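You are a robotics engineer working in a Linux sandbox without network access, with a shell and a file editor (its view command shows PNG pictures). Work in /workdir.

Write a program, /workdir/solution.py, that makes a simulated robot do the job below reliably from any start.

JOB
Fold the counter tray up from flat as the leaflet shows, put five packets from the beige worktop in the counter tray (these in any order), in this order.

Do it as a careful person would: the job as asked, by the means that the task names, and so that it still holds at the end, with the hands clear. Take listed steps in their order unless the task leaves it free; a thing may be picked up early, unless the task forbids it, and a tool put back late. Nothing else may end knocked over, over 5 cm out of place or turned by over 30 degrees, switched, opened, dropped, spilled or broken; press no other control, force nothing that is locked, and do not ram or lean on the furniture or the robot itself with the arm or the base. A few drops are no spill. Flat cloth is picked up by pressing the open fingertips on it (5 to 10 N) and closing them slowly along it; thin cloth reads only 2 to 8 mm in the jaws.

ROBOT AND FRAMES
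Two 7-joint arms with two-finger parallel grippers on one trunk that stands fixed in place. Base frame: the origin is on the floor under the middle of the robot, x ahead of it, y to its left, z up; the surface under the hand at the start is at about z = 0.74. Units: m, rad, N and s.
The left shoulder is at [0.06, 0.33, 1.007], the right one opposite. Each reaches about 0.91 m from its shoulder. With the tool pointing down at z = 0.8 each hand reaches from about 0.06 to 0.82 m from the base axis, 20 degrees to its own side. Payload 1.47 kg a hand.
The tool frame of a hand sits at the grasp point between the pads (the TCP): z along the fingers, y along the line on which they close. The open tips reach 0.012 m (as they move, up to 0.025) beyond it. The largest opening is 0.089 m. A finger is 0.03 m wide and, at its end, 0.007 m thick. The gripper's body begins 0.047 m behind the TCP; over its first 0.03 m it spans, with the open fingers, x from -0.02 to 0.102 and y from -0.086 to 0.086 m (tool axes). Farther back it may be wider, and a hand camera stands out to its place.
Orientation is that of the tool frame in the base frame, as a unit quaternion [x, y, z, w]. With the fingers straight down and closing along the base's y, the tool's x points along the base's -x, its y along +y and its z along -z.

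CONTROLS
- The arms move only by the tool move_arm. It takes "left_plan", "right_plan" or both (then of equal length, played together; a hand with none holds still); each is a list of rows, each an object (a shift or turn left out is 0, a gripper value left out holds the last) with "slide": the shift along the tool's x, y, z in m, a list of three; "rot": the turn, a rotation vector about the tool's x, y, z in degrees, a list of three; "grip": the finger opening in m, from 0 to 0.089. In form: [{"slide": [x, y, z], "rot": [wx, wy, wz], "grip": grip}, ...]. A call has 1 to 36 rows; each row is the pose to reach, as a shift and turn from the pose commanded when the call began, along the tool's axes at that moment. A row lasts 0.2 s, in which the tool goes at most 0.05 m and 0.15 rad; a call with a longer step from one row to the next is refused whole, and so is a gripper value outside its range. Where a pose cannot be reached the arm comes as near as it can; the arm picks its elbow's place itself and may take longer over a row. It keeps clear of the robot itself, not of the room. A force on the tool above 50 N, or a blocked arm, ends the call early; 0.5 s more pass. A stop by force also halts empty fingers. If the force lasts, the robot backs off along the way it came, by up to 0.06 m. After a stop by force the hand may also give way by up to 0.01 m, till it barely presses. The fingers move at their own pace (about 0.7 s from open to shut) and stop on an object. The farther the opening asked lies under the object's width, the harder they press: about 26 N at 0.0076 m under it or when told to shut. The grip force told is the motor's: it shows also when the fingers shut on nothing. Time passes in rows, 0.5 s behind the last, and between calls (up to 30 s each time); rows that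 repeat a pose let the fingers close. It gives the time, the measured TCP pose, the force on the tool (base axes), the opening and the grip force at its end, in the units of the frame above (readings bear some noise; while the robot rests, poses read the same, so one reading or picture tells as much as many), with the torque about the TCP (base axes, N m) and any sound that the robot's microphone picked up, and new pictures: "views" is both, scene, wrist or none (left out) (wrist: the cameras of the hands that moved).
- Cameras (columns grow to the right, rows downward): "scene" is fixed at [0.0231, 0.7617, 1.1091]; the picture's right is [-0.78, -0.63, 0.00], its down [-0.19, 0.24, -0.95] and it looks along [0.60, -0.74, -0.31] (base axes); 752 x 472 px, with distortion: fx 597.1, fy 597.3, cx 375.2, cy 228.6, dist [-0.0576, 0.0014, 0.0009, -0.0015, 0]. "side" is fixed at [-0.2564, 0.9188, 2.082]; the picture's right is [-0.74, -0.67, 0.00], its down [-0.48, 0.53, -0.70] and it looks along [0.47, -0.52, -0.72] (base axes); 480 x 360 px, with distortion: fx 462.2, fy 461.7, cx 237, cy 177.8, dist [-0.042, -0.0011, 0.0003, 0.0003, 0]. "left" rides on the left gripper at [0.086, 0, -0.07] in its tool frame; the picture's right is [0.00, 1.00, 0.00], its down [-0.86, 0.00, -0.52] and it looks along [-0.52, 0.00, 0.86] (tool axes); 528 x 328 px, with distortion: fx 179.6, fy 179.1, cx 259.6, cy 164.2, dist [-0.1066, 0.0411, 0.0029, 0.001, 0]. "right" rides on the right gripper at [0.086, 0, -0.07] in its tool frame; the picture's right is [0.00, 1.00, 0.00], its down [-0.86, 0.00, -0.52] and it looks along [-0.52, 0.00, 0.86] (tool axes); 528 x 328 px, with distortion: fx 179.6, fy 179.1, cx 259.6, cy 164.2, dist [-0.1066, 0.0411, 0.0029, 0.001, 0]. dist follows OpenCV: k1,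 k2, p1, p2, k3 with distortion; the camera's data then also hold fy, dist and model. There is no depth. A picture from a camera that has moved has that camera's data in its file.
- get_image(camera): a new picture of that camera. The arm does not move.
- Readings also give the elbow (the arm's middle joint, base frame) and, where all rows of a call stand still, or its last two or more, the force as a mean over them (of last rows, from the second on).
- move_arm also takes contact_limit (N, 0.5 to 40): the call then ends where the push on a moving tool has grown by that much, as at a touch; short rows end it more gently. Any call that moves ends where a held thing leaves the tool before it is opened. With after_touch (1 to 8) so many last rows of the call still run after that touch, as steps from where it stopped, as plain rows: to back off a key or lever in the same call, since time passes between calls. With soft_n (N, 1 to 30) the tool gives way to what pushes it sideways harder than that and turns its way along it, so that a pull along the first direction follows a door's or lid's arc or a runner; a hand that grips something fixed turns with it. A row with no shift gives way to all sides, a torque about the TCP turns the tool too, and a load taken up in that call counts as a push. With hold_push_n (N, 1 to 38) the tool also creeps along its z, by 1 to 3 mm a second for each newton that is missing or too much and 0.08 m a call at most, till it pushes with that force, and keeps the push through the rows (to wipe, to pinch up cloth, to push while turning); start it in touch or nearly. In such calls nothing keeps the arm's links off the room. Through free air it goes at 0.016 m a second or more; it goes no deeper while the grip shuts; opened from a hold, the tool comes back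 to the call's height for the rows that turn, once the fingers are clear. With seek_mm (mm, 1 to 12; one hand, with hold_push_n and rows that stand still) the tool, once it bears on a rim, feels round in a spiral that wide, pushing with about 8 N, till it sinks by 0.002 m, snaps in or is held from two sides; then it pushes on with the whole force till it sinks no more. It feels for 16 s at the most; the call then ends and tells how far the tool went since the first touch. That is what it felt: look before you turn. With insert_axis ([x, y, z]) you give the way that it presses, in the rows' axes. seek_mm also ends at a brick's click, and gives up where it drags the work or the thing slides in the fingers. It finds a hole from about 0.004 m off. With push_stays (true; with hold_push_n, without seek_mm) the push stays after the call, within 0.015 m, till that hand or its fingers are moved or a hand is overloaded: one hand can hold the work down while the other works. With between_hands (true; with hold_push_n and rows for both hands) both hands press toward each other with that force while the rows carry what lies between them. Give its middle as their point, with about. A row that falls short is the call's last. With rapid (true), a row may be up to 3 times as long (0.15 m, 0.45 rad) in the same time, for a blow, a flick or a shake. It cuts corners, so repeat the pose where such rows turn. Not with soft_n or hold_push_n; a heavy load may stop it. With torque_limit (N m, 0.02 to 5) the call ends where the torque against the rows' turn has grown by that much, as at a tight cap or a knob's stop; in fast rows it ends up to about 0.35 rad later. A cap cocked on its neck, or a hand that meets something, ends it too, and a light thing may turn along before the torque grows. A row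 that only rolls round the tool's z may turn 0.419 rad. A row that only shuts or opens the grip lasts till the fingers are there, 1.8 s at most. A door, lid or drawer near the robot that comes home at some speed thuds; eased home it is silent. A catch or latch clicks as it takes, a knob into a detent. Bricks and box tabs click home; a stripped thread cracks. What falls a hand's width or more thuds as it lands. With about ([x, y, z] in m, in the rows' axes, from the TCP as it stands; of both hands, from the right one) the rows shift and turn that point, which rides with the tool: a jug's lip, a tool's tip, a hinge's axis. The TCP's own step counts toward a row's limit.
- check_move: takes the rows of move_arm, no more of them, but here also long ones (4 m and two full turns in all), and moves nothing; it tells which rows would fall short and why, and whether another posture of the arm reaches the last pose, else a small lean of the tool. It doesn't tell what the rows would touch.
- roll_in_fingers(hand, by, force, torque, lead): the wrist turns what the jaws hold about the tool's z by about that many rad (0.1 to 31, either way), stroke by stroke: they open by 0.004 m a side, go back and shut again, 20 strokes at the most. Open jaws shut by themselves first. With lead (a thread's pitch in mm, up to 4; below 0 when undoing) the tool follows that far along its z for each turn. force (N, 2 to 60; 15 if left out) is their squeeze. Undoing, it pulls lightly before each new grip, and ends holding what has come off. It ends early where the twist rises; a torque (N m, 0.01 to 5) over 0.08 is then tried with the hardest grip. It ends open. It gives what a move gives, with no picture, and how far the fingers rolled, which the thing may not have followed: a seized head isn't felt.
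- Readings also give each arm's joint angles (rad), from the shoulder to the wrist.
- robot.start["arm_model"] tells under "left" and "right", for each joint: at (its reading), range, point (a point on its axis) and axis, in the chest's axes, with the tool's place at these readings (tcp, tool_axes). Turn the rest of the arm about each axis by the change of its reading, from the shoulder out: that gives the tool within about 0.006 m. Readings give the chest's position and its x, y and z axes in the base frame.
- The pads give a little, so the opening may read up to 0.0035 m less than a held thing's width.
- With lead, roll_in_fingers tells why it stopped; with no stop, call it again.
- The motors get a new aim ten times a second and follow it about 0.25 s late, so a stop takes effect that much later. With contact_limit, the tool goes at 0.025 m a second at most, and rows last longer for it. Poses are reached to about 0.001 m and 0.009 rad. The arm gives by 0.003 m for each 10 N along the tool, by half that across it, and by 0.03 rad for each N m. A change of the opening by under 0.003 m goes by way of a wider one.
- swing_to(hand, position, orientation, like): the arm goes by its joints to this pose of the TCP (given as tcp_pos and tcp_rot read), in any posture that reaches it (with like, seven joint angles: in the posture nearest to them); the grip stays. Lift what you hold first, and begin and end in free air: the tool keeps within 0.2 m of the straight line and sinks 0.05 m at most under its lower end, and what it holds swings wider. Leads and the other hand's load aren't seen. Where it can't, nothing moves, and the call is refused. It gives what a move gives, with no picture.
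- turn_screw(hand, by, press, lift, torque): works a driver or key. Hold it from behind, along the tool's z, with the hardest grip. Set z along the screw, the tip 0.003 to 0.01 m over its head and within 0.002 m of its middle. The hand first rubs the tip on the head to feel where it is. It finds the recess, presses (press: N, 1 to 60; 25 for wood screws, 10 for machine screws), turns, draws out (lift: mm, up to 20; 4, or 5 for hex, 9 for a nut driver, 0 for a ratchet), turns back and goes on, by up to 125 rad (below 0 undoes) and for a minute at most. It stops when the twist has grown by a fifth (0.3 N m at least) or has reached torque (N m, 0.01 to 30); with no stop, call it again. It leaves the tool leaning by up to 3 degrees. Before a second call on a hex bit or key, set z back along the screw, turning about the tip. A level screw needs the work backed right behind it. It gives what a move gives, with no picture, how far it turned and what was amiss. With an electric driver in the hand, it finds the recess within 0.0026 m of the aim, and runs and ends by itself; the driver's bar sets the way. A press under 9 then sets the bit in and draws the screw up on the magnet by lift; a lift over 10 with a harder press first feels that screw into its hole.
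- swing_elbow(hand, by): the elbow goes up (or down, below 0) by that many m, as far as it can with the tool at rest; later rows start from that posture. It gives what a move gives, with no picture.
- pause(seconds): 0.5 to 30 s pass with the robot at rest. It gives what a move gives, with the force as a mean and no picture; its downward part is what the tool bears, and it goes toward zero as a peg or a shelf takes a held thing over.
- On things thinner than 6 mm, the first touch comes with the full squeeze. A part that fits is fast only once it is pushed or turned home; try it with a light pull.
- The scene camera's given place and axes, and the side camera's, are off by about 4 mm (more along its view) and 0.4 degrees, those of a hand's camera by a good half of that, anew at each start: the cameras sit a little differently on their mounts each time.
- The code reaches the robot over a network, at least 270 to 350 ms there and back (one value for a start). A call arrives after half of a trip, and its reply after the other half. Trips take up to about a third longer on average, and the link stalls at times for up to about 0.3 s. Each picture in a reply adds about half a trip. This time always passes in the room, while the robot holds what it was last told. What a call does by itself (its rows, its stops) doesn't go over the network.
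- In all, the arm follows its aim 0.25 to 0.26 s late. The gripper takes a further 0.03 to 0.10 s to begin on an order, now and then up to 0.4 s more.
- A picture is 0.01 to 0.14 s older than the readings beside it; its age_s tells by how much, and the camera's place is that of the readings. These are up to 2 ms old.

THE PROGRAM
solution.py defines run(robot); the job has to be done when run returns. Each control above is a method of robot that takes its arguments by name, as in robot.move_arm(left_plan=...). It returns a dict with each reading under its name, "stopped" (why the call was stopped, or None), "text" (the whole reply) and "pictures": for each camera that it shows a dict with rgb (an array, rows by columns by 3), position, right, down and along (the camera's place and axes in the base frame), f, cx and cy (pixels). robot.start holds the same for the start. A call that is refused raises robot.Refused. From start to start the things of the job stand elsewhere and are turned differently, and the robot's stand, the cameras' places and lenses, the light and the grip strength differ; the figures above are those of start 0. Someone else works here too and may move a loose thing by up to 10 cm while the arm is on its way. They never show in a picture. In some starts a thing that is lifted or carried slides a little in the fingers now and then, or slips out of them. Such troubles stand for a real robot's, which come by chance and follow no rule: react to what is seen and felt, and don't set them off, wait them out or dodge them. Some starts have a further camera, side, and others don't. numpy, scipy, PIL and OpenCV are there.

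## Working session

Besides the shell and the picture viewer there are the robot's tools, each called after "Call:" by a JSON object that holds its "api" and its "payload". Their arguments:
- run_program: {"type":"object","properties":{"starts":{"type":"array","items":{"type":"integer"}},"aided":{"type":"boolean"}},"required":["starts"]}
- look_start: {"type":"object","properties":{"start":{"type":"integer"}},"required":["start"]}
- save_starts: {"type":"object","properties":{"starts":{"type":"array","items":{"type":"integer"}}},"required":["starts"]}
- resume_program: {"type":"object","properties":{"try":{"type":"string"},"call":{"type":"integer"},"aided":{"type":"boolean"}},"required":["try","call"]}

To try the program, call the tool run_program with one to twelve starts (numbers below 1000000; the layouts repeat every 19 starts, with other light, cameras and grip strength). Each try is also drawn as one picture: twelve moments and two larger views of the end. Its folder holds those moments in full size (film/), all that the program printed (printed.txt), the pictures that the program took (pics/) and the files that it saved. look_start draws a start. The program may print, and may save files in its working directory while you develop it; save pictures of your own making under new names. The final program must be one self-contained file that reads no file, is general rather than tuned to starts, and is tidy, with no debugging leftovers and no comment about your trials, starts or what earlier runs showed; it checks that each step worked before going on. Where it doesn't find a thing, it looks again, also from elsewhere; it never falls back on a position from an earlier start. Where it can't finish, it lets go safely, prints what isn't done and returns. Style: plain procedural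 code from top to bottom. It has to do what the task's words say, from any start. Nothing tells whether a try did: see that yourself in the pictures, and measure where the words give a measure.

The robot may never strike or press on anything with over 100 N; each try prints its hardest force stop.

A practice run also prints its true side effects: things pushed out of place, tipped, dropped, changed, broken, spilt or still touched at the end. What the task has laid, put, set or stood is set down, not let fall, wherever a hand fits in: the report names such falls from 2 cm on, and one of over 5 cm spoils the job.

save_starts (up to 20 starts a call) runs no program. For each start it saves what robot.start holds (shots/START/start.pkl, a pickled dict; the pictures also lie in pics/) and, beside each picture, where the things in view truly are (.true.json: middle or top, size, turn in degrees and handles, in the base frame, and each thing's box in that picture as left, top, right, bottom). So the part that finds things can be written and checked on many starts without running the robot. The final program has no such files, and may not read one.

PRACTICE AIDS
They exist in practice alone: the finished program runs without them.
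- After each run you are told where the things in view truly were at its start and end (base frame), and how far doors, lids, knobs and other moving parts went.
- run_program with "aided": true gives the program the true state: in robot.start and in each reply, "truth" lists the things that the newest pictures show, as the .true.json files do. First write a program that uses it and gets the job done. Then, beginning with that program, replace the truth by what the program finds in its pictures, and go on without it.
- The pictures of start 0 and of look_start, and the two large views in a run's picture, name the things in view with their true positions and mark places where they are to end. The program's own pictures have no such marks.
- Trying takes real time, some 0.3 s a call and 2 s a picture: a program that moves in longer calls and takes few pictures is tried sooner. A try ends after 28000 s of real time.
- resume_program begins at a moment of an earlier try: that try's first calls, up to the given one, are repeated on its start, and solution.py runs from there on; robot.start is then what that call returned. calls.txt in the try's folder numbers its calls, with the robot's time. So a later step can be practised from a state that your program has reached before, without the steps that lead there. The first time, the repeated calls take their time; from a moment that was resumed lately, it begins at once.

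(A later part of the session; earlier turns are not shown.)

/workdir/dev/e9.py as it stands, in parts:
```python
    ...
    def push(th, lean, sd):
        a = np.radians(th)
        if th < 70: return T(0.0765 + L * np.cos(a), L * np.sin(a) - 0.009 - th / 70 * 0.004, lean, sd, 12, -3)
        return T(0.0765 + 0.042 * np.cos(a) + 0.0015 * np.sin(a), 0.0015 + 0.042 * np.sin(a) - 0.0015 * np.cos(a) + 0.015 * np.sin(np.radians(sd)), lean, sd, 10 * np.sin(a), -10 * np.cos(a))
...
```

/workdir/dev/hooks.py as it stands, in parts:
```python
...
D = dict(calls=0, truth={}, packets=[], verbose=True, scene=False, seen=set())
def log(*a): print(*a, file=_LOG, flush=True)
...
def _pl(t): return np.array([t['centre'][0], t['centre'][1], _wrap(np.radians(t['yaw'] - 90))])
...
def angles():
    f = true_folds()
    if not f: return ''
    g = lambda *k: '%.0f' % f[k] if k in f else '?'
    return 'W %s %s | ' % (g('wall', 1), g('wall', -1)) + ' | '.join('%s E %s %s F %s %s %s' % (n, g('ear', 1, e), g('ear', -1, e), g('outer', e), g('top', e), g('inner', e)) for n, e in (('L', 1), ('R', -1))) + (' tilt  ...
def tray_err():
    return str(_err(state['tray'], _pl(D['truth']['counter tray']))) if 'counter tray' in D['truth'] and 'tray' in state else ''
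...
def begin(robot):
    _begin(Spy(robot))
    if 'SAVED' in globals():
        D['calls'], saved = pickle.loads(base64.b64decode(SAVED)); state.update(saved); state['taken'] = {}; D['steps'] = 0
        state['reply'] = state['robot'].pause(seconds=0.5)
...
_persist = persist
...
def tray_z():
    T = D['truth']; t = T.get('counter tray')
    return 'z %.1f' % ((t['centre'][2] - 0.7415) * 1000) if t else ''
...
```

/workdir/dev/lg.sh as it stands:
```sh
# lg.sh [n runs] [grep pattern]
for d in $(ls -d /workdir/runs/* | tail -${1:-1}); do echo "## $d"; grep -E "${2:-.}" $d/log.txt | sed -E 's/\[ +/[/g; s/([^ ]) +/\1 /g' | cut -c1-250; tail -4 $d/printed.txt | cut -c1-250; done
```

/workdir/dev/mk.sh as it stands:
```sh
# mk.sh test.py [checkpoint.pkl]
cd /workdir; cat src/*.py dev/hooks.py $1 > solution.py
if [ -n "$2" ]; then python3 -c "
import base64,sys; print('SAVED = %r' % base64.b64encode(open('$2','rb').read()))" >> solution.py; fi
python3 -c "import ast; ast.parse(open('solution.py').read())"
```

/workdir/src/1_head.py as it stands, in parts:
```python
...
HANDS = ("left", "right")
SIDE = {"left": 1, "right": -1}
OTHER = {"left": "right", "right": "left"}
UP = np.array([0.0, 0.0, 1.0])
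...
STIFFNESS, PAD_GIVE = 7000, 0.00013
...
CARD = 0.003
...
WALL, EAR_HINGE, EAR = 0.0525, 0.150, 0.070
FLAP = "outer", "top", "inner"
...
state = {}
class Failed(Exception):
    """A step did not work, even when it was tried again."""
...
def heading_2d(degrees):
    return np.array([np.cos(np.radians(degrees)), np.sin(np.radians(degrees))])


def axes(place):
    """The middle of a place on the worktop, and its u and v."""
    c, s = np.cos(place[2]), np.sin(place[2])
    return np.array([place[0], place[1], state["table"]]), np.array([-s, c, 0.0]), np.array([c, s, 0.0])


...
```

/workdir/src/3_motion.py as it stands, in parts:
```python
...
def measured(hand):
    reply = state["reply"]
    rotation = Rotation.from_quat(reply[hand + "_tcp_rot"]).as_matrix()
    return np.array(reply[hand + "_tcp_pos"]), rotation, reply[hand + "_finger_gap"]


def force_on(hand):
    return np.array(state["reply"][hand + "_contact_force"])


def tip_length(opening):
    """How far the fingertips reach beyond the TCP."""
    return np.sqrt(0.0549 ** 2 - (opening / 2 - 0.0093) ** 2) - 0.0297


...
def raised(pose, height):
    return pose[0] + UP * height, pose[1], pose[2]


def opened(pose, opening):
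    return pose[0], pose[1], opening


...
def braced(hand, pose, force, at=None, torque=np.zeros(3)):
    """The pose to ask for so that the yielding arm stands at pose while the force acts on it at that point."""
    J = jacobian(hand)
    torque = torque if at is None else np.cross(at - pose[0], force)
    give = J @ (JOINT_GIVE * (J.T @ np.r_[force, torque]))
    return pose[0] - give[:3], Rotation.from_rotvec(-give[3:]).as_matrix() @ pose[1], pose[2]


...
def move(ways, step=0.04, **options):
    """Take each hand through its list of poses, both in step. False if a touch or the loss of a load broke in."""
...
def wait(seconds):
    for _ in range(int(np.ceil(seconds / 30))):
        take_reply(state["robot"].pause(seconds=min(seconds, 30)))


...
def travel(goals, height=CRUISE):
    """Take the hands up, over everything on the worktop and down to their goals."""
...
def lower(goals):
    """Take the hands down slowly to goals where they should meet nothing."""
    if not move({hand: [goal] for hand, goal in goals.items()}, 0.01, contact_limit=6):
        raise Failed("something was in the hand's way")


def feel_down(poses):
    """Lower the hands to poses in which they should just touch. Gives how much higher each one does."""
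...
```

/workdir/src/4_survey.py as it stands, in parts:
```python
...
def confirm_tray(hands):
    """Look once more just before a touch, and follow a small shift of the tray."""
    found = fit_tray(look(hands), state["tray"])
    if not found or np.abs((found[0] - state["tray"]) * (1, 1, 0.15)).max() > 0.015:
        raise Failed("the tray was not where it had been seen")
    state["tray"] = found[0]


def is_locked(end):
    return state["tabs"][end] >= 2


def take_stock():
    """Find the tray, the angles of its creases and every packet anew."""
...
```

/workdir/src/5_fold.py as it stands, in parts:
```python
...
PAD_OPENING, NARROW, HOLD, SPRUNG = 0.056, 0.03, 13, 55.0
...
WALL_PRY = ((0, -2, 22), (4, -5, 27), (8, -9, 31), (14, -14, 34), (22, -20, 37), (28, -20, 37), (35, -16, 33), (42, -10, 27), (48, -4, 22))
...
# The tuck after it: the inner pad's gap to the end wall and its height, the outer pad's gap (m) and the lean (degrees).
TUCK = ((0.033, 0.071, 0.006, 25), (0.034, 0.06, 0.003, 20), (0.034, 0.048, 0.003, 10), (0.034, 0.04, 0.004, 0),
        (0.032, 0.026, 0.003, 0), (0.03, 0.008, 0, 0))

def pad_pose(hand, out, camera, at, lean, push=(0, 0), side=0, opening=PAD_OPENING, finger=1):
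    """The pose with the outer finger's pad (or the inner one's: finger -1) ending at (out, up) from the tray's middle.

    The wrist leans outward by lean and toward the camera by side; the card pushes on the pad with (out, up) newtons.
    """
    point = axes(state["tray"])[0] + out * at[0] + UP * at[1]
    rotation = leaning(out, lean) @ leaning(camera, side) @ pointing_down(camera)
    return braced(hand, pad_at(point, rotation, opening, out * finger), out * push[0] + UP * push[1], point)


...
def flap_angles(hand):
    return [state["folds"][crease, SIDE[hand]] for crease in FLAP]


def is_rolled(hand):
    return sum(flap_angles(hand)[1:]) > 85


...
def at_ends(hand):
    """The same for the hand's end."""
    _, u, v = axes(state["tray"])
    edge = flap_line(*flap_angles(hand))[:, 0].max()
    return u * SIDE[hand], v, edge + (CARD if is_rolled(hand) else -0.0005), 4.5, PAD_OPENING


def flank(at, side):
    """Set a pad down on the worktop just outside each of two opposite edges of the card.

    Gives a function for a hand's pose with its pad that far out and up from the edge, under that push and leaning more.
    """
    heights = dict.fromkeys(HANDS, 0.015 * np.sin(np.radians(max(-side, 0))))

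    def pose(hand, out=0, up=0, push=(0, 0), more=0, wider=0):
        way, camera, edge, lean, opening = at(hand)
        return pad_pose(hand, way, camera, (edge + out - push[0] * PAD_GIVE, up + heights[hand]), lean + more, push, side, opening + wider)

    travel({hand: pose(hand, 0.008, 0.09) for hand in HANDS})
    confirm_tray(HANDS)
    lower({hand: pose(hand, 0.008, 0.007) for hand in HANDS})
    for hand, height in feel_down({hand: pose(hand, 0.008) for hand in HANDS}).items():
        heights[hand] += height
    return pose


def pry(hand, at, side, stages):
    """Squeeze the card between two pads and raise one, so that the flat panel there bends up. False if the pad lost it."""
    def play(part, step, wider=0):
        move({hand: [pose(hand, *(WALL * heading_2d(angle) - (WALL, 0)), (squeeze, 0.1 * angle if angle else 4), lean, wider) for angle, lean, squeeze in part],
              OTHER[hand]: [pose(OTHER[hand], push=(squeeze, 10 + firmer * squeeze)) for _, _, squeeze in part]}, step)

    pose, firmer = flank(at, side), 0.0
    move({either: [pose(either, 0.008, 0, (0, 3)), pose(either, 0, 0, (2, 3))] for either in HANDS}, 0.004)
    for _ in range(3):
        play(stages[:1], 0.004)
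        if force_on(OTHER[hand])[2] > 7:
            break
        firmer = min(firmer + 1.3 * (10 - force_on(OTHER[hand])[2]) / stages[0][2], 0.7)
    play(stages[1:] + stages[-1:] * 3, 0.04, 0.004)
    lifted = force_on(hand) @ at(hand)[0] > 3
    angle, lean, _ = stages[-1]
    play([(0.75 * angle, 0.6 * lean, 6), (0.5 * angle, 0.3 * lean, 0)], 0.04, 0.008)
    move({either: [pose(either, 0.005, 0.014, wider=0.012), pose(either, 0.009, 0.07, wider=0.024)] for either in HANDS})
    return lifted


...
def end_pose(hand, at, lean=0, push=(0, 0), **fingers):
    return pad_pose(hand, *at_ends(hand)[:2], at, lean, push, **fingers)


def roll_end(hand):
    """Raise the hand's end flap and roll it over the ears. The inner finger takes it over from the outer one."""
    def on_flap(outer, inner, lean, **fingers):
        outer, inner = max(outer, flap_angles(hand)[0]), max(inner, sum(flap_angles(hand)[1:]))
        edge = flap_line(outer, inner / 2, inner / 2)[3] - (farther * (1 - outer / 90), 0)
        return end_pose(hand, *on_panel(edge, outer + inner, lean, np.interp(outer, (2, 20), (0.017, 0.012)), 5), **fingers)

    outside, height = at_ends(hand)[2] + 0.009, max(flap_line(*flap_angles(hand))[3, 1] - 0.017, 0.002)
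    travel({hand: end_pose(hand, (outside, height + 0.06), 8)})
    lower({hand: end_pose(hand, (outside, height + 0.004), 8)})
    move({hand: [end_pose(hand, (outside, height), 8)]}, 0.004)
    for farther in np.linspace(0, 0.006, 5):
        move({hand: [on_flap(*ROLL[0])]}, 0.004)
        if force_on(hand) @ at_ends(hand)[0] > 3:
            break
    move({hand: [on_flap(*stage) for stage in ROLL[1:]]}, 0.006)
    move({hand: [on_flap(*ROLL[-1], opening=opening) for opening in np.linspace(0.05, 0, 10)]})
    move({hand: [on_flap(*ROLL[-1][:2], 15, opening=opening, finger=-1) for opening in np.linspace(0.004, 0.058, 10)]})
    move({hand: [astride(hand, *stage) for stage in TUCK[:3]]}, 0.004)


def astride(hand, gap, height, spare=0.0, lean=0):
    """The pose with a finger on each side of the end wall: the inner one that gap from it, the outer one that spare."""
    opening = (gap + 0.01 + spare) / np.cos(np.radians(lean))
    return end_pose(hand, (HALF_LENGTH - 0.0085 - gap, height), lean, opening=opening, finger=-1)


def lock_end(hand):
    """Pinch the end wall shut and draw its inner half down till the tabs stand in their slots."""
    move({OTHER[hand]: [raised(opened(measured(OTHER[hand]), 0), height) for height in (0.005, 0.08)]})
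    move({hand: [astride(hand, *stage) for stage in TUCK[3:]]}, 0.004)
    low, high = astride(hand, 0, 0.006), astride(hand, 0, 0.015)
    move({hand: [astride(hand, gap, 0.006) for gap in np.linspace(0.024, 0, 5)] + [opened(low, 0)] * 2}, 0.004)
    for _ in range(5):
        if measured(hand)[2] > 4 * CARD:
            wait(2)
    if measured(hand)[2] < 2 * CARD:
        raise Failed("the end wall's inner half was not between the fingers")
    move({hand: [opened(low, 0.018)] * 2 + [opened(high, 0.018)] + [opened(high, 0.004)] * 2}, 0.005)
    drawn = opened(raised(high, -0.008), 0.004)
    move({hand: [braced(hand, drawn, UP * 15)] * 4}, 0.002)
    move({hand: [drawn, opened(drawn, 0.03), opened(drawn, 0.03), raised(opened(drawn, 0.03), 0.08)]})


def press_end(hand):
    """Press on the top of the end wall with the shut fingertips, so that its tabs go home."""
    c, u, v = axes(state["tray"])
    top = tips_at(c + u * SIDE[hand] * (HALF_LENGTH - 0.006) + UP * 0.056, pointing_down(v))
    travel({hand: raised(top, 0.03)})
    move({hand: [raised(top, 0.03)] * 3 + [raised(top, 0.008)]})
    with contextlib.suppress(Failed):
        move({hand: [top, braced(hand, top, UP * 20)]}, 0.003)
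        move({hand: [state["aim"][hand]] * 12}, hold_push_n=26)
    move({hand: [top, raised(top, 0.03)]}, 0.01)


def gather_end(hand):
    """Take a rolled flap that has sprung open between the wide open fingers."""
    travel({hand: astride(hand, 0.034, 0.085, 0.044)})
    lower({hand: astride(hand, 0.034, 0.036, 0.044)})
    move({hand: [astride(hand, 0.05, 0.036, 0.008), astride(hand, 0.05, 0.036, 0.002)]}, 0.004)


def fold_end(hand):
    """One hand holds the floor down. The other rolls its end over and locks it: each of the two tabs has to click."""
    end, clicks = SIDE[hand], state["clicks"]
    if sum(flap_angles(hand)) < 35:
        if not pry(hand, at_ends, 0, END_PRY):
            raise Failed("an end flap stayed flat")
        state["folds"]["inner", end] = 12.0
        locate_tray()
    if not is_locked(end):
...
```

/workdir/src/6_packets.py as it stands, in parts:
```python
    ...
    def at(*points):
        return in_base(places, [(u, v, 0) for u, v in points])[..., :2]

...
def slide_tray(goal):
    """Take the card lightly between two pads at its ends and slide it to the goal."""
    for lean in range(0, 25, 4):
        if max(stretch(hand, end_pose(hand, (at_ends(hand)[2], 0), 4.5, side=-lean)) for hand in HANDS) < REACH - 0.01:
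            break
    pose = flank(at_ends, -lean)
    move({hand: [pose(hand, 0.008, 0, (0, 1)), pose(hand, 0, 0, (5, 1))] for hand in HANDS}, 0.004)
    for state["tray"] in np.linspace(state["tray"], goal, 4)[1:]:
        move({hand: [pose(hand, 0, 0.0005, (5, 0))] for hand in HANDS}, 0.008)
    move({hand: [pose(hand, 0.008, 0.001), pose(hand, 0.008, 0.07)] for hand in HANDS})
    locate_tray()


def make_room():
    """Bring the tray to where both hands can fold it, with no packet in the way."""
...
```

```bash
cd /workdir && python3 - <<'EOF'
p='src/5_fold.py'; s=open(p).read()
old=s[s.index('TUCK = ('):s.index('\n\n\ndef pad_pose')]
new='''TUCK = ((0.033, 0.071, 0.006, 25), (0.034, 0.06, 0.003, 20), (0.034, 0.048, 0.003, 10), (0.034, 0.041, 0.003, 0),
        (0.0305, 0.033, 0.003, 0), (0.024, 0.0255, 0.002, 0), (0.024, 0.0075, 0.002, 0))
# The way to the tuck for a rolled flap that has sprung open: the outer pad's place (u, height), the lean and the opening.
GATHER = ((0.235, 0.035, 25, 0.089), (0.19, 0.043, 32, 0.089), (0.156, 0.047, 38, 0.089), (0.156, 0.047, 38, 0.058))'''
s=s.replace(old,new)
s=s.replace('''    move({hand: [astride(hand, *stage) for stage in TUCK[:3]]}, 0.004)\n''','')
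old=s[s.index('def lock_end('):s.index('def press_end(')]
new='''def lock_end(hand):
    """Tuck the flap in, pinch the end wall shut at its foot and draw its inner half down into the slots."""
    def draw(pose, depth):
        move({hand: [opened(pose, 0.004)] * 2 + [braced(hand, opened(raised(pose, -depth), 0.004), UP * 15)] * 4}, 0.002)

    clicks, low, high = state["clicks"], astride(hand, 0, 0.0055), astride(hand, 0, 0.015)
    move({hand: [astride(hand, *stage) for stage in TUCK]}, 0.004)
    move({OTHER[hand]: [raised(opened(measured(OTHER[hand]), 0), height) for height in (0.005, 0.08)]})
    for _ in range(3):
        move({hand: [astride(hand, *TUCK[-1])] + [astride(hand, gap, 0.0055) for gap in (0.018, 0.012, 0.006, 0)] + [opened(low, 0)] * 2}, 0.004)
        for _ in range(5):
            if measured(hand)[2] > 4 * CARD:
                wait(2)
        if not 2 * CARD < measured(hand)[2] < 4 * CARD:
            raise Failed("the end wall did not close between the fingers")
        draw(low, 0.002)
        move({hand: [opened(low, 0.004)] + [opened(low, 0.018)] * 2 + [opened(high, 0.018)]}, 0.005)
        draw(high, 0.008)
        move({hand: [opened(raised(high, -0.005), opening) for opening in (0.004, 0.03, 0.03)]})
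        if state["clicks"] > clicks:
            break
    move({hand: [raised(state["aim"][hand], 0.08)]})


'''
s=s.replace(old,new)
old=s[s.index('def gather_end('):s.index('def fold_end(')]
new='''def gather_end(hand):
    """Push a flap that has sprung open upright with the outer finger, and bring the inner one over it."""
    poses = [end_pose(hand, (out, up), lean, opening=opening) for out, up, lean, opening in GATHER]
    travel({hand: raised(poses[0], 0.08)})
    lower({hand: poses[0]})
    move({hand: poses[1:]}, 0.006)


'''
s=s.replace(old,new)
s=s.replace('''    return u * SIDE[hand], v, edge + (CARD if is_rolled(hand) else -0.0005), 4.5, PAD_OPENING''',
'''    sprung = is_rolled(hand) and not is_locked(SIDE[hand])
    return u * SIDE[hand], v, edge + (CARD if is_rolled(hand) else -0.0005), 4.5, 0.085 if sprung else PAD_OPENING''')
s=s.replace("return sum(flap_angles(hand)[1:]) > 85","return sum(flap_angles(hand)[1:]) > 60")
open(p,'w').write(s)
EOF
cat > dev/t.py <<'EOF'
def padv(hand):
    p, R, g = measured(hand); c, u, v = axes(_pl(D['truth']['counter tray'])); out = v * (1 if hand == state['back'] else -1)
    y = R[:, 1] * np.sign(R[:, 1] @ out); tip = p + R[:, 2] * tip_length(g) - c + y * g / 2
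    corners = [tip + R[:, 0] * s * 0.015 for s in (1, -1)]
    return '%s out %.1f h %.1f %.1f lean %.1f f %s g %.1f' % (hand[0], 1000 * tip @ out, 1000 * corners[0][2], 1000 * corners[1][2], np.degrees(np.arcsin(-R[:, 2] @ out)), np.round(np.array([u, out, UP]) @ force_on(hand)).astype(int), g * 1000)
def sh(tag):
    state['robot'].get_image(camera='scene'); log(tag, padv('left'), '|', padv('right'), angles()[:8], tray_z(), tray_err())
def run(robot):
    begin(robot); D['verbose'] = False
    hand, stop = 'right', 'left'
    pose = flank(at_walls, 6); sh('flank')
    log(np.degrees(state['reply']['left_joint angles']), robot.start['arm_model']['left']['range'] if 'arm_model' in robot.start else '')
    move({either: [pose(either, 0.008, 0, (0, 3)), pose(either, 0, 0, (2, 3))] for either in HANDS}, 0.004); sh('touch')
    for angle, lean, squeeze in WALL_PRY[:6]:
        move({hand: [pose(hand, *(WALL * heading_2d(angle) - (WALL, 0)), (squeeze, 0.1 * angle if angle else 4), lean, 0.004 * (angle > 0))], stop: [pose(stop, push=(squeeze, 10))]}, 0.004); sh('%d' % angle)
EOF
sh dev/mk.sh dev/t.py runs/097_start28/cp_35.pkl
```

```text
(no output)
```

Call:
{"api": "resume_program", "payload": {"try": "097_start28", "call": 35, "aided": true}}

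```text
start 28: the program ran to its end; ended at 93 s after 23 calls; force stops 0; side effects: counter tray front is still touched; counter tray back is still touched; picture: runs/102_start28/film.png
truly, at the start (base frame, m): counter tray middle [0.517, 0.157, 0.741], turned 77.0 degrees; packet middle [0.472, -0.281, 0.76], turned -61.0 degrees; counter tray inside top [0.513, 0.158, 0.743], turned 77.0 degrees; packet middle [0.525, 0.501, 0.76], turned -109.0 degrees; packet middle [0.646, -0.246, 0.76], turned -52.0 degrees; packet middle [0.398, 0.465, 0.76], turned -90.0 degrees; packet middle [0.679, 0.47, 0.76], turned -63.0 degrees; counter tray right back ear middle [0.458, 0.359, 0.741], turned to 0.0 degrees (shut 90.0, open 0.0); counter tray right inner wall middle [0.569, 0.39, 0.741], turned to 0.0 degrees (shut 90.0, open 0.0); counter tray right wall top middle [0.563, 0.362, 0.741], turned to 0.0 degrees (shut 90.0, open 0.0); counter tray right outer wall middle [0.556, 0.332, 0.741], turned to 0.0 degrees (shut 90.0, open 0.0); counter tray left front ear middle [0.576, -0.045, 0.741], turned to 0.0 degrees (shut 90.0, open 0.0); counter tray left outer wall middle [0.477, -0.019, 0.741], turned to 0.0 degrees (shut 90.0, open 0.0); counter tray left wall top middle [0.471, -0.048, 0.741], turned to 0.0 degrees (shut 90.0, open 0.0); counter tray left inner wall middle [0.464, -0.077, 0.741], turned to 0.0 degrees (shut 90.0, open 0.0); counter tray right front ear middle [0.656, 0.314, 0.741], turned to 0.0 degrees (shut 90.0, open 0.0)
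truly, at the end (base frame, m): counter tray middle [0.474, 0.134, 0.741], turned 67.0 degrees; packet middle [0.472, -0.281, 0.76], turned -61.0 degrees; counter tray inside top [0.47, 0.135, 0.743], turned 67.0 degrees; packet middle [0.525, 0.501, 0.76], turned -109.0 degrees; packet middle [0.646, -0.246, 0.76], turned -52.0 degrees; packet middle [0.398, 0.465, 0.76], turned -90.0 degrees; packet middle [0.679, 0.47, 0.76], turned -63.0 degrees; counter tray back wall middle [0.379, 0.174, 0.741], turned to -0.0 degrees (shut 90.0, open 0.0); counter tray front wall middle [0.567, 0.094, 0.752], turned to 24.1 degrees (shut 90.0, open 0.0); counter tray right back ear middle [0.452, 0.343, 0.742], turned to 0.0 degrees (shut 90.0, open 0.0); counter tray left front ear middle [0.494, -0.075, 0.752], turned to 0.0 degrees (shut 90.0, open 0.0); counter tray right front ear middle [0.637, 0.265, 0.752], turned to 0.0 degrees (shut 90.0, open 0.0); counter tray left back ear middle [0.309, 0.003, 0.742], turned to 0.0 degrees (shut 90.0, open 0.0); counter tray left outer wall middle [0.404, -0.032, 0.741], turned to 0.0 degrees (shut 90.0, open 0.0); counter tray right outer wall middle [0.544, 0.299, 0.742], turned to 0.1 degrees (shut 90.0, open 0.0); counter tray left wall top middle [0.393, -0.06, 0.742], turned to 0.0 degrees (shut 90.0, open 0.0)
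truly, parts that move: counter tray right back ear turns from 90 (shut) to 0 (open) degrees: 0 at the start, 0 to 0 on the way, 0 at the end; counter tray right inner wall turns from 90 (shut) to 0 (open) degrees: 0 at the start, 0 to 0 on the way, 0 at the end; counter tray right wall top turns from 90 (shut) to 0 (open) degrees: 0 at the start, 0 to 0.1 on the way, 0.1 at the end; counter tray right outer wall turns from 90 (shut) to 0 (open) degrees: 0 at the start, 0 to 0.1 on the way, 0.1 at the end; counter tray left front ear turns from 90 (shut) to 0 (open) degrees: 0 at the start, 0 to 0 on the way, 0 at the end; counter tray left outer wall turns from 90 (shut) to 0 (open) degrees: 0 at the start, 0 to 0 on the way, 0 at the end; counter tray left wall top turns from 90 (shut) to 0 (open) degrees: 0 at the start, 0 to 0 on the way, 0 at the end; counter tray left inner wall turns from 90 (shut) to 0 (open) degrees: 0 at the start, 0 to 0 on the way, 0 at the end
```

```bash
cd /workdir && sh dev/lg.sh 1
```

```text
## /workdir/runs/102_start28
  confirmed err [1. 1.3 0.2] share 0.99 sd [0.5 1.2 0.1]
  felt {'r': np.float64(0.4), 'l': np.float64(1.3)}
flank l out 137.6 h 0.1 3.0 lean 4.1 f [1 2 9] g 56.7 | r out 139.0 h 0.0 3.2 lean 4.2 f [-1 0 3] g 56.6 W 0 0 | z -0.5 [1. 1.3 0.2]
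[-72. -13.7 103.1 154.3 48. 24.8 56. ] [[-3.05433, 3.05433], [-2.02458, 2.05949], [-3.05433, 3.05433], [-0.05236, 3.15905], [-3.05433, 3.05433], [-1.65806, 3.10669], [-3.05433, 3.05433]]
touch l out 128.8 h 0.2 3.2 lean 4.3 f [-1 1 4] g 56.2 | r out 132.0 h 0.2 3.3 lean 4.0 f [1 2 5] g 57.2 W 0 -0 | z -0.5 [1. 1.3 0.2]
0 l out 128.8 h 0.2 3.2 lean 4.4 f [-1 16 4] g 58.7 | r out 128.6 h 0.1 3.0 lean 2.5 f [0 18 9] g 58.7 W -0 -0 z 0.5 [-0. 0.3 0.2]
4 l out 128.6 h 0.3 3.1 lean 4.3 f [2 19 2] g 59.1 | r out 128.6 h 2.4 5.4 lean 0.2 f [-1 21 4] g 64.0 W 3 0 | z -0.5 [1. -0.7 1.2]
8 l out 128.8 h 0.4 3.2 lean 4.5 f [0 23 2] g 60.3 | r out 128.5 h 6.6 9.6 lean -3.5 f [-1 23 6] g 64.6 W 7 0 | z -0.5 [1. -1.7 1.2]
14 l out 128.4 h 0.2 3.0 lean 4.4 f [-1 26 4] g 60.8 | r out 127.4 h 12.0 15.0 lean -8.6 f [-2 26 7] g 64.9 W 13 -0 z -0.5 [1. -1.7 1.2]
22 l out 128.5 h 0.2 3.0 lean 4.1 f [0 29 2] g 61.1 | r out 125.3 h 18.7 21.6 lean -14.6 f [-4 28 8] g 65.1 W 20 -0 z -0.5 [1. -1.7 1.2]
28 l out 128.2 h 0.5 3.2 lean 4.1 f [0 29 2] g 61.1 | r out 124.0 h 21.4 24.3 lean -15.4 f [-2 30 6] g 64.4 W 24 -0 z -0.5 [1. -2.7 1.2]
```

```bash
cd /workdir && python3 - <<'EOF'
s=open('dev/t.py').read()
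s=s[:s.index("    for angle, lean, squeeze in WALL_PRY[:6]:")]
s+='''    for sink in (0, 0.001, 0.002, 0.003):
        move({hand: [pose(hand, 0, 0, (22, 4), -2)], stop: [pose(stop, 0, -sink, push=(22, 10))]}, 0.004); sh('sink %.0f' % (sink * 1000))
    for angle, lean, squeeze in WALL_PRY[1:6]:
        move({hand: [pose(hand, *(WALL * heading_2d(angle) - (WALL, 0)), (squeeze, 0.1 * angle if angle else 4), lean, 0.004 * (angle > 0))], stop: [pose(stop, 0, -0.002, push=(squeeze, 10))]}, 0.004); sh('%d' % angle)
'''
open('dev/t.py','w').write(s)
EOF
sh dev/mk.sh dev/t.py runs/097_start28/cp_35.pkl
```

```text
(no output)
```

Call:
{"api": "resume_program", "payload": {"try": "097_start28", "call": 35, "aided": true}}

```text
start 28: the program ran to its end; ended at 101 s after 30 calls; force stops 0; side effects: counter tray is still touched; counter tray back is still touched; picture: runs/103_start28/film.png
truly, at the start (base frame, m): counter tray middle [0.517, 0.157, 0.741], turned 77.0 degrees; packet middle [0.472, -0.281, 0.76], turned -61.0 degrees; counter tray inside top [0.513, 0.158, 0.743], turned 77.0 degrees; packet middle [0.525, 0.501, 0.76], turned -109.0 degrees; packet middle [0.646, -0.246, 0.76], turned -52.0 degrees; packet middle [0.398, 0.465, 0.76], turned -90.0 degrees; packet middle [0.679, 0.47, 0.76], turned -63.0 degrees; counter tray right back ear middle [0.458, 0.359, 0.741], turned to 0.0 degrees (shut 90.0, open 0.0); counter tray right inner wall middle [0.569, 0.39, 0.741], turned to 0.0 degrees (shut 90.0, open 0.0); counter tray right wall top middle [0.563, 0.362, 0.741], turned to 0.0 degrees (shut 90.0, open 0.0); counter tray right outer wall middle [0.556, 0.332, 0.741], turned to 0.0 degrees (shut 90.0,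 open 0.0); counter tray left front ear middle [0.576, -0.045, 0.741], turned to 0.0 degrees (shut 90.0, open 0.0); counter tray left outer wall middle [0.477, -0.019, 0.741], turned to 0.0 degrees (shut 90.0, open 0.0); counter tray left wall top middle [0.471, -0.048, 0.741], turned to 0.0 degrees (shut 90.0, open 0.0); counter tray left inner wall middle [0.464, -0.077, 0.741], turned to 0.0 degrees (shut 90.0, open 0.0); counter tray right front ear middle [0.656, 0.314, 0.741], turned to 0.0 degrees (shut 90.0, open 0.0)
truly, at the end (base frame, m): counter tray middle [0.453, 0.15, 0.741], turned 68.0 degrees; packet middle [0.472, -0.281, 0.76], turned -61.0 degrees; counter tray inside top [0.45, 0.151, 0.743], turned 68.0 degrees; packet middle [0.525, 0.501, 0.76], turned -109.0 degrees; packet middle [0.646, -0.246, 0.76], turned -52.0 degrees; packet middle [0.398, 0.465, 0.76], turned -90.0 degrees; packet middle [0.679, 0.47, 0.76], turned -63.0 degrees; counter tray front wall middle [0.549, 0.111, 0.744], turned to 6.2 degrees (shut 90.0, open 0.0); counter tray back wall middle [0.358, 0.189, 0.741], turned to -0.0 degrees (shut 90.0, open 0.0); counter tray left front ear middle [0.478, -0.059, 0.744], turned to 0.0 degrees (shut 90.0, open 0.0); counter tray left back ear middle [0.29, 0.017, 0.741], turned to -0.0 degrees (shut 90.0, open 0.0); counter tray right front ear middle [0.617, 0.283, 0.744], turned to -0.0 degrees (shut 90.0, open 0.0); counter tray right back ear middle [0.428, 0.359, 0.742], turned to 0.2 degrees (shut 90.0, open 0.0); counter tray left outer wall middle [0.386, -0.017, 0.742], turned to 0.0 degrees (shut 90.0, open 0.0); counter tray right outer wall middle [0.521, 0.317, 0.741], turned to 0.0 degrees (shut 90.0, open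 0.0); counter tray left wall top middle [0.375, -0.045, 0.742], turned to 0.0 degrees (shut 90.0, open 0.0)
truly, parts that move: counter tray right back ear turns from 90 (shut) to 0 (open) degrees: 0 at the start, 0 to 0.2 on the way, 0.2 at the end; counter tray right inner wall turns from 90 (shut) to 0 (open) degrees: 0 at the start, 0 to 0 on the way, 0 at the end; counter tray right wall top turns from 90 (shut) to 0 (open) degrees: 0 at the start, 0 to 0.1 on the way, 0.1 at the end; counter tray right outer wall turns from 90 (shut) to 0 (open) degrees: 0 at the start, 0 to 0 on the way, 0 at the end; counter tray left front ear turns from 90 (shut) to 0 (open) degrees: 0 at the start, 0 to 0 on the way, 0 at the end; counter tray left outer wall turns from 90 (shut) to 0 (open) degrees: 0 at the start, 0 to 0.1 on the way, 0 at the end; counter tray left wall top turns from 90 (shut) to 0 (open) degrees: 0 at the start, 0 to 0 on the way, 0 at the end; counter tray left inner wall turns from 90 (shut) to 0 (open) degrees: 0 at the start, 0 to 0 on the way, 0 at the end
```

```bash
cd /workdir && sh dev/lg.sh 1 'out '
```

```text
## /workdir/runs/103_start28
flank l out 137.8 h 0.1 3.1 lean 4.1 f [0 3 9] g 57.1 | r out 138.9 h 0.0 3.1 lean 4.3 f [0 1 3] g 56.7 W 0 0 | z -0.5 [1. 1.5 0.2]
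touch l out 131.1 h 0.3 3.3 lean 3.9 f [0 4 6] g 57.1 | r out 131.1 h 0.0 3.0 lean 4.3 f [0 3 5] g 57.1 W 0 0 | z -0.5 [1. 1.5 0.2]
sink 0 l out 128.6 h 0.1 3.1 lean 4.5 f [0 14 4] g 58.3 | r out 128.5 h 0.1 3.0 lean 2.5 f [-1 19 9] g 58.9 W -0 -0 z -0.5 [0. 0.5 0.2]
sink 1 l out 129.0 h 0.3 3.0 lean 4.1 f [0 16 8] g 59.9 | r out 128.5 h 0.1 3.1 lean 2.5 f [-2 18 9] g 58.9 W -0 -0 z -0.5 [0. 0.5 0.2]
sink 2 l out 129.0 h 0.3 3.0 lean 4.1 f [1 16 7] g 59.9 | r out 128.5 h 0.1 3.1 lean 2.5 f [0 18 8] g 58.9 W -0 -0 z -0.5 [0. 0.5 0.2]
sink 3 l out 128.8 h 0.2 2.9 lean 3.9 f [0 17 12] g 59.9 | r out 128.5 h 0.1 3.1 lean 2.5 f [-1 18 8] g 58.9 W -0 -0 z 0.5 [0. 0.5 0.2]
4 l out 128.7 h 0.1 3.0 lean 4.1 f [-2 21 9] g 60.5 | r out 128.3 h 2.7 5.8 lean -0.0 f [-1 23 5] g 64.0 W 3 -0 | z -0.5 [0. 0.5 0.2]
8 l out 128.2 h 0.2 3.0 lean 4.2 f [-3 25 8] g 60.9 | r out 128.5 h 7.0 9.9 lean -3.7 f [-2 26 6] g 64.5 W 7 -0 | z -0.5 [0. -0.5 0.2]
14 l out 128.4 h 0.2 2.9 lean 4.0 f [-2 26 8] g 61.1 | r out 127.2 h 11.8 14.8 lean -8.7 f [-3 29 7] g 64.6 W 13 -0 z -0.5 [0. -0.5 0.2]
22 l out 128.2 h 0.3 3.0 lean 4.2 f [-1 29 8] g 61.6 | r out 125.2 h 18.6 21.7 lean -15.0 f [-3 32 8] g 64.6 W 21 -0 z -0.5 [0. -1.5 0.2]
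28 l out 96.0 h 1.1 3.8 lean 4.8 f [-2 4 9] g 57.8 | r out 115.0 h 12.8 15.7 lean -13.4 f [-1 1 2] g 60.5 W 6 -0 | z -0.5 [22. -18.5 0.2]
```

```bash
cd /workdir && python3 - <<'EOF'
s=open('dev/t.py').read()
s=s[:s.index("def run(robot)")]
s+='''def flank2(at, sides):
    heights = dict.fromkeys(HANDS, 0.0)
    def pose(hand, out=0, up=0, push=(0, 0), more=0, wider=0):
        way, camera, edge, lean, opening = at(hand)
        return pad_pose(hand, way, camera, (edge + out - push[0] * PAD_GIVE, up + heights[hand]), lean + more, push, sides[hand], opening + wider)
    travel({hand: pose(hand, 0.008, 0.09) for hand in HANDS})
    confirm_tray(HANDS)
    lower({hand: pose(hand, 0.008, 0.007) for hand in HANDS})
    for hand, height in feel_down({hand: pose(hand, 0.008) for hand in HANDS}).items():
        heights[hand] += height
    return pose
def run(robot):
    begin(robot); D['verbose'] = False
    hand, stop = 'right', 'left'
    pose = flank2(at_walls, {hand: 6, stop: 0}); sh('flank')
    move({either: [pose(either, 0.008, 0, (0, 3)), pose(either, 0, 0, (2, 3))] for either in HANDS}, 0.004); sh('touch')
    for angle, lean, squeeze in WALL_PRY[:6] + ((28, -20, 40), (28, -20, 43), (28, -20, 46), (28, -20, 49)):
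        move({hand: [pose(hand, *(WALL * heading_2d(angle) - (WALL, 0)), (squeeze, 0.1 * angle if angle else 4), lean, 0.004 * (angle > 0))], stop: [pose(stop, 0, -0.001, push=(squeeze, 10))]}, 0.004); sh('%d %d' % (angle, squeeze))
'''
open('dev/t.py','w').write(s)
EOF
sh dev/mk.sh dev/t.py runs/097_start28/cp_35.pkl
```

```text
(no output)
```

Call:
{"api": "resume_program", "payload": {"try": "097_start28", "call": 35, "aided": true}}

```text
start 28: the program ran to its end; ended at 103 s after 33 calls; force stops 0; side effects: counter tray is still touched; picture: runs/104_start28/film.png
truly, at the start (base frame, m): counter tray middle [0.517, 0.157, 0.741], turned 77.0 degrees; packet middle [0.472, -0.281, 0.76], turned -61.0 degrees; counter tray inside top [0.513, 0.158, 0.743], turned 77.0 degrees; packet middle [0.525, 0.501, 0.76], turned -109.0 degrees; packet middle [0.646, -0.246, 0.76], turned -52.0 degrees; packet middle [0.398, 0.465, 0.76], turned -90.0 degrees; packet middle [0.679, 0.47, 0.76], turned -63.0 degrees; counter tray right back ear middle [0.458, 0.359, 0.741], turned to 0.0 degrees (shut 90.0, open 0.0); counter tray right inner wall middle [0.569, 0.39, 0.741], turned to 0.0 degrees (shut 90.0, open 0.0); counter tray right wall top middle [0.563, 0.362, 0.741], turned to 0.0 degrees (shut 90.0, open 0.0); counter tray right outer wall middle [0.556, 0.332, 0.741], turned to 0.0 degrees (shut 90.0, open 0.0); counter tray left front ear middle [0.576, -0.045, 0.741], turned to 0.0 degrees (shut 90.0, open 0.0); counter tray left outer wall middle [0.477, -0.019, 0.741], turned to 0.0 degrees (shut 90.0, open 0.0); counter tray left wall top middle [0.471, -0.048, 0.741], turned to 0.0 degrees (shut 90.0, open 0.0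); counter tray left inner wall middle [0.464, -0.077, 0.741], turned to 0.0 degrees (shut 90.0, open 0.0); counter tray right front ear middle [0.656, 0.314, 0.741], turned to 0.0 degrees (shut 90.0, open 0.0)
truly, at the end (base frame, m): counter tray middle [0.488, 0.129, 0.741], turned 68.0 degrees; packet middle [0.472, -0.281, 0.76], turned -61.0 degrees; counter tray inside top [0.484, 0.131, 0.743], turned 68.0 degrees; packet middle [0.525, 0.501, 0.76], turned -109.0 degrees; packet middle [0.646, -0.246, 0.76], turned -52.0 degrees; packet middle [0.398, 0.465, 0.76], turned -90.0 degrees; packet middle [0.679, 0.47, 0.76], turned -63.0 degrees; counter tray back wall middle [0.392, 0.167, 0.741], turned to -0.0 degrees (shut 90.0, open 0.0); counter tray front wall middle [0.584, 0.091, 0.744], turned to 6.3 degrees (shut 90.0, open 0.0); counter tray right outer wall middle [0.554, 0.297, 0.742], turned to 0.0 degrees (shut 90.0, open 0.0); counter tray right back ear middle [0.461, 0.338, 0.742], turned to 0.0 degrees (shut 90.0, open 0.0); counter tray left back ear middle [0.326, -0.005, 0.742], turned to 0.0 degrees (shut 90.0, open 0.0); counter tray left outer wall middle [0.422, -0.038, 0.742], turned to 0.0 degrees (shut 90.0, open 0.0); counter tray right front ear middle [0.65, 0.263, 0.744], turned to 0.0 degrees (shut 90.0, open 0.0); counter tray left front ear middle [0.515, -0.079, 0.744], turned to 0.0 degrees (shut 90.0, open 0.0); counter tray right wall top middle [0.565, 0.324, 0.742], turned to 0.1 degrees (shut 90.0, open 0.0)
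truly, parts that move: counter tray right back ear turns from 90 (shut) to 0 (open) degrees: 0 at the start, 0 to 0 on the way, 0 at the end; counter tray right inner wall turns from 90 (shut) to 0 (open) degrees: 0 at the start, 0 to 0 on the way, 0 at the end; counter tray right wall top turns from 90 (shut) to 0 (open) degrees: 0 at the start, 0 to 0.1 on the way, 0.1 at the end; counter tray right outer wall turns from 90 (shut) to 0 (open) degrees: 0 at the start, 0 to 0 on the way, 0 at the end; counter tray left front ear turns from 90 (shut) to 0 (open) degrees: 0 at the start, 0 to 0 on the way, 0 at the end; counter tray left outer wall turns from 90 (shut) to 0 (open) degrees: 0 at the start, 0 to 0.1 on the way, 0 at the end; counter tray left wall top turns from 90 (shut) to 0 (open) degrees: 0 at the start, 0 to 0 on the way, 0 at the end; counter tray left inner wall turns from 90 (shut) to 0 (open) degrees: 0 at the start, 0 to 0 on the way, 0 at the end
```

```bash
cd /workdir && sh dev/lg.sh 1 'out |STOP|REACH'
```

```text
## /workdir/runs/104_start28
flank l out 137.7 h 0.4 0.4 lean 4.1 f [0 2 7] g 56.6 | r out 138.3 h 0.3 3.3 lean 4.4 f [-1 -1 1] g 56.3 W 0 0 | z -0.5 [1. 1.5 0.2]
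touch l out 130.7 h 0.2 0.2 lean 3.9 f [1 4 7] g 56.7 | r out 130.8 h 0.3 3.3 lean 4.2 f [1 3 4] g 57.1 W 0 0 | z -0.5 [1. 1.5 0.2]
0 22 l out 128.9 h 0.4 0.3 lean 4.2 f [-3 17 7] g 59.1 | r out 128.5 h 0.1 3.0 lean 2.5 f [0 18 7] g 58.8 W -0 -0 z -0.5 [0. 0.5 0.2]
4 27 l out 128.7 h 0.5 0.3 lean 4.1 f [0 21 6] g 59.8 | r out 128.5 h 2.8 5.7 lean 0.0 f [-1 23 2] g 63.5 W 3 -0 | z -0.5 [0. -0.5 1.2]
8 31 l out 128.7 h 0.4 0.2 lean 4.2 f [-2 24 4] g 60.4 | r out 128.5 h 7.2 10.0 lean -3.8 f [0 26 4] g 63.9 W 8 0 | z -0.5 [1. -0.5 1.2]
14 34 l out 128.4 h 0.3 0.0 lean 3.9 f [-2 27 4] g 60.8 | r out 127.7 h 12.0 15.1 lean -8.5 f [-1 29 4] g 64.4 W 13 -0 z -0.5 [1. -1.5 1.2]
22 37 l out 128.7 h 0.4 0.1 lean 4.1 f [-1 30 4] g 61.7 | r out 125.5 h 19.2 22.0 lean -14.9 f [-2 29 6] g 64.4 W 21 0 | z -0.5 [1. -1.5 0.2]
      STOP 58 stopped in row 2 (right hand): the held thing left the tool; the commanded pose is now the measured one
28 37 l out 124.1 h 3.8 3.3 lean 7.3 f [0 1 1] g 55.6 | r out 77.9 h 15.2 18.1 lean -13.2 f [1 1 2] g 60.5 W 6 -0 | z 0.5 [-14. 2.5 0.2]
28 40 l out 123.3 h 4.4 3.9 lean 7.6 f [-2 4 1] g 55.1 | r out 77.0 h 15.2 18.1 lean -13.3 f [0 4 2] g 60.5 W 6 -0 | z -0.5 [-13. 2.5 0.2]
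28 43 l out 122.5 h 4.5 4.0 lean 7.8 f [-2 5 1] g 54.6 | r out 76.8 h 15.0 17.9 lean -13.0 f [2 5 2] g 60.4 W 6 -0 | z -0.5 [-13. 2.5 0.2]
28 46 l out 122.0 h 4.1 3.5 lean 8.2 f [-3 8 0] g 54.6 | r out 76.0 h 14.7 17.6 lean -12.8 f [3 8 2] g 60.4 W 6 -0 | z -0.5 [-13. 2.5 0.2]
28 49 l out 121.3 h 4.8 4.1 lean 8.4 f [-2 9 1] g 54.4 | r out 75.2 h 13.6 16.5 lean -12.2 f [0 10 1] g 60.4 W 6 -0 | z -0.5 [-13. 2.5 0.2]
```

```bash
cd /workdir && python3 - <<'EOF'
p='src/5_fold.py'; s=open(p).read()
s=s.replace('''def flank(at, side):
    """Set a pad down on the worktop just outside each of two opposite edges of the card.
''','''def flank(at, sides):
    """Set a pad down on the worktop just outside each of two opposite edges of the card, each hand leaning sideways as given.
''')
s=s.replace('''    heights = dict.fromkeys(HANDS, 0.015 * np.sin(np.radians(max(-side, 0))))''','''    heights = {hand: 0.015 * np.sin(np.radians(max(-side, 0))) for hand, side in sides.items()}''')
s=s.replace("lean + more, push, side, opening + wider)","lean + more, push, sides[hand], opening + wider)")
old=s[s.index('              OTHER[hand]: [pose(OTHER[hand], push=(squeeze, 10 + firmer'):s.index('    play(stages[1:] + stages[-1:] * 3')]
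new='''              OTHER[hand]: [pose(OTHER[hand], 0, -sink, (squeeze, 10)) for _, _, squeeze in part]}, step)

    pose = flank(at, {hand: side, OTHER[hand]: 0})
    move({either: [pose(either, 0.008, 0, (0, 3)), pose(either, 0, 0, (2, 3))] for either in HANDS}, 0.004)
    for sink in (0, 0.0015, 0.003):
        play(stages[:1], 0.004)
        if force_on(OTHER[hand])[2] > 7:
            break
'''
s=s.replace(old,new)
s=s.replace("pose = flank(at_walls, 6)","pose = flank(at_walls, dict.fromkeys(HANDS, 6))")
open(p,'w').write(s)
p='src/6_packets.py'; s=open(p).read()
s=s.replace("pose = flank(at_ends, -lean)","pose = flank(at_ends, dict.fromkeys(HANDS, -lean))")
open(p,'w').write(s)
EOF
cat > dev/t.py <<'EOF'
def run(robot):
    begin(robot); hand = HAND
    state['aim'] = {h: measured(h) for h in HANDS}
    state['robot'].get_image(camera='scene'); state['tray'] = _pl(D['truth']['counter tray'])
    state['folds'].update({(c, SIDE[hand]): SPRUNG for c in FLAP}); log(angles())
    take_stock(); make_room()
    D['scene'] = True
    _persist(fold_end, (hand,), 2); log(angles())
HAND = 'right'
EOF
sh dev/mk.sh dev/t.py runs/097_start47/cp_221.pkl
```

```text
(no output)
```

Call:
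{"api": "resume_program", "payload": {"try": "097_start47", "call": 270, "aided": true}}

```text
start 47: the program ran to its end; ended at 711 s after 88 calls; force stops 0; side effects: none; picture: runs/105_start47/film.png
truly, at the start (base frame, m): counter tray middle [0.517, 0.157, 0.741], turned 77.0 degrees; packet middle [0.472, -0.281, 0.76], turned -61.0 degrees; counter tray inside top [0.513, 0.158, 0.743], turned 77.0 degrees; packet middle [0.525, 0.501, 0.76], turned -109.0 degrees; packet middle [0.646, -0.246, 0.76], turned -52.0 degrees; packet middle [0.398, 0.465, 0.76], turned -90.0 degrees; packet middle [0.679, 0.47, 0.76], turned -63.0 degrees; counter tray right back ear middle [0.458, 0.359, 0.741], turned to 0.0 degrees (shut 90.0, open 0.0); counter tray right inner wall middle [0.569, 0.39, 0.741], turned to 0.0 degrees (shut 90.0, open 0.0); counter tray left inner wall middle [0.464, -0.077, 0.741], turned to 0.0 degrees (shut 90.0, open 0.0); counter tray left wall top middle [0.471, -0.048, 0.741], turned to 0.0 degrees (shut 90.0, open 0.0); counter tray right wall top middle [0.563, 0.362, 0.741], turned to 0.0 degrees (shut 90.0, open 0.0); counter tray left outer wall middle [0.477, -0.019, 0.741], turned to 0.0 degrees (shut 90.0, open 0.0); counter tray right outer wall middle [0.556, 0.332, 0.741], turned to 0.0 degrees (shut 90.0, open 0.0); counter tray left back ear middle [0.377, -0.001, 0.741], turned to 0.0 degrees (shut 90.0, open 0.0); counter tray left front ear middle [0.576, -0.045, 0.741], turned to 0.0 degrees (shut 90.0, open 0.0)
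truly, at the end (base frame, m): counter tray middle [0.441, 0.133, 0.741], turned 67.0 degrees; packet middle [0.472, -0.281, 0.76], turned -61.0 degrees; counter tray inside top [0.438, 0.134, 0.743], turned 67.0 degrees; packet middle [0.525, 0.501, 0.76], turned -109.0 degrees; packet middle [0.646, -0.246, 0.76], turned -52.0 degrees; packet middle [0.398, 0.465, 0.76], turned -90.0 degrees; packet middle [0.679, 0.47, 0.76], turned -63.0 degrees; counter tray right wall top middle [0.501, 0.271, 0.794], turned to 94.6 degrees (shut 90.0, open 0.0); counter tray left wall top middle [0.382, -0.005, 0.794], turned to 92.6 degrees (shut 90.0, open 0.0); counter tray right back ear middle [0.461, 0.288, 0.769], turned to 89.6 degrees (shut 90.0, open 0.0); counter tray right outer wall middle [0.502, 0.274, 0.768], turned to 89.5 degrees (shut 90.0, open 0.0); counter tray left outer wall middle [0.38, -0.008, 0.768], turned to 89.5 degrees (shut 90.0, open 0.0); counter tray right inner wall middle [0.499, 0.267, 0.768], turned to 84.7 degrees (shut 90.0, open 0.0); counter tray left inner wall middle [0.383, -0.002, 0.768], turned to 86.7 degrees (shut 90.0, open 0.0); counter tray right front ear middle [0.541, 0.253, 0.769], turned to 89.6 degrees (shut 90.0, open 0.0); counter tray left back ear middle [0.341, 0.012, 0.769], turned to 89.6 degrees (shut 90.0, open 0.0)
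truly, parts that move: counter tray right back ear turns from 90 (shut) to 0 (open) degrees: 0 at the start, 0 to 89.6 on the way, 89.6 at the end; counter tray right inner wall turns from 90 (shut) to 0 (open) degrees: 0 at the start, 0 to 84.7 on the way, 84.7 at the end; counter tray left inner wall turns from 90 (shut) to 0 (open) degrees: 0 at the start, 0 to 111.1 on the way, 86.7 at the end; counter tray left wall top turns from 90 (shut) to 0 (open) degrees: 0 at the start, 0 to 93.9 on the way, 92.6 at the end; counter tray right wall top turns from 90 (shut) to 0 (open) degrees: 0 at the start, 0 to 94.7 on the way, 94.6 at the end; counter tray left outer wall turns from 90 (shut) to 0 (open) degrees: 0 at the start, 0 to 90.5 on the way, 89.5 at the end; counter tray right outer wall turns from 90 (shut) to 0 (open) degrees: 0 at the start, 0 to 89.5 on the way, 89.5 at the end; counter tray left back ear turns from 90 (shut) to 0 (open) degrees: 0 at the start, 0 to 90 on the way, 89.6 at the end
```

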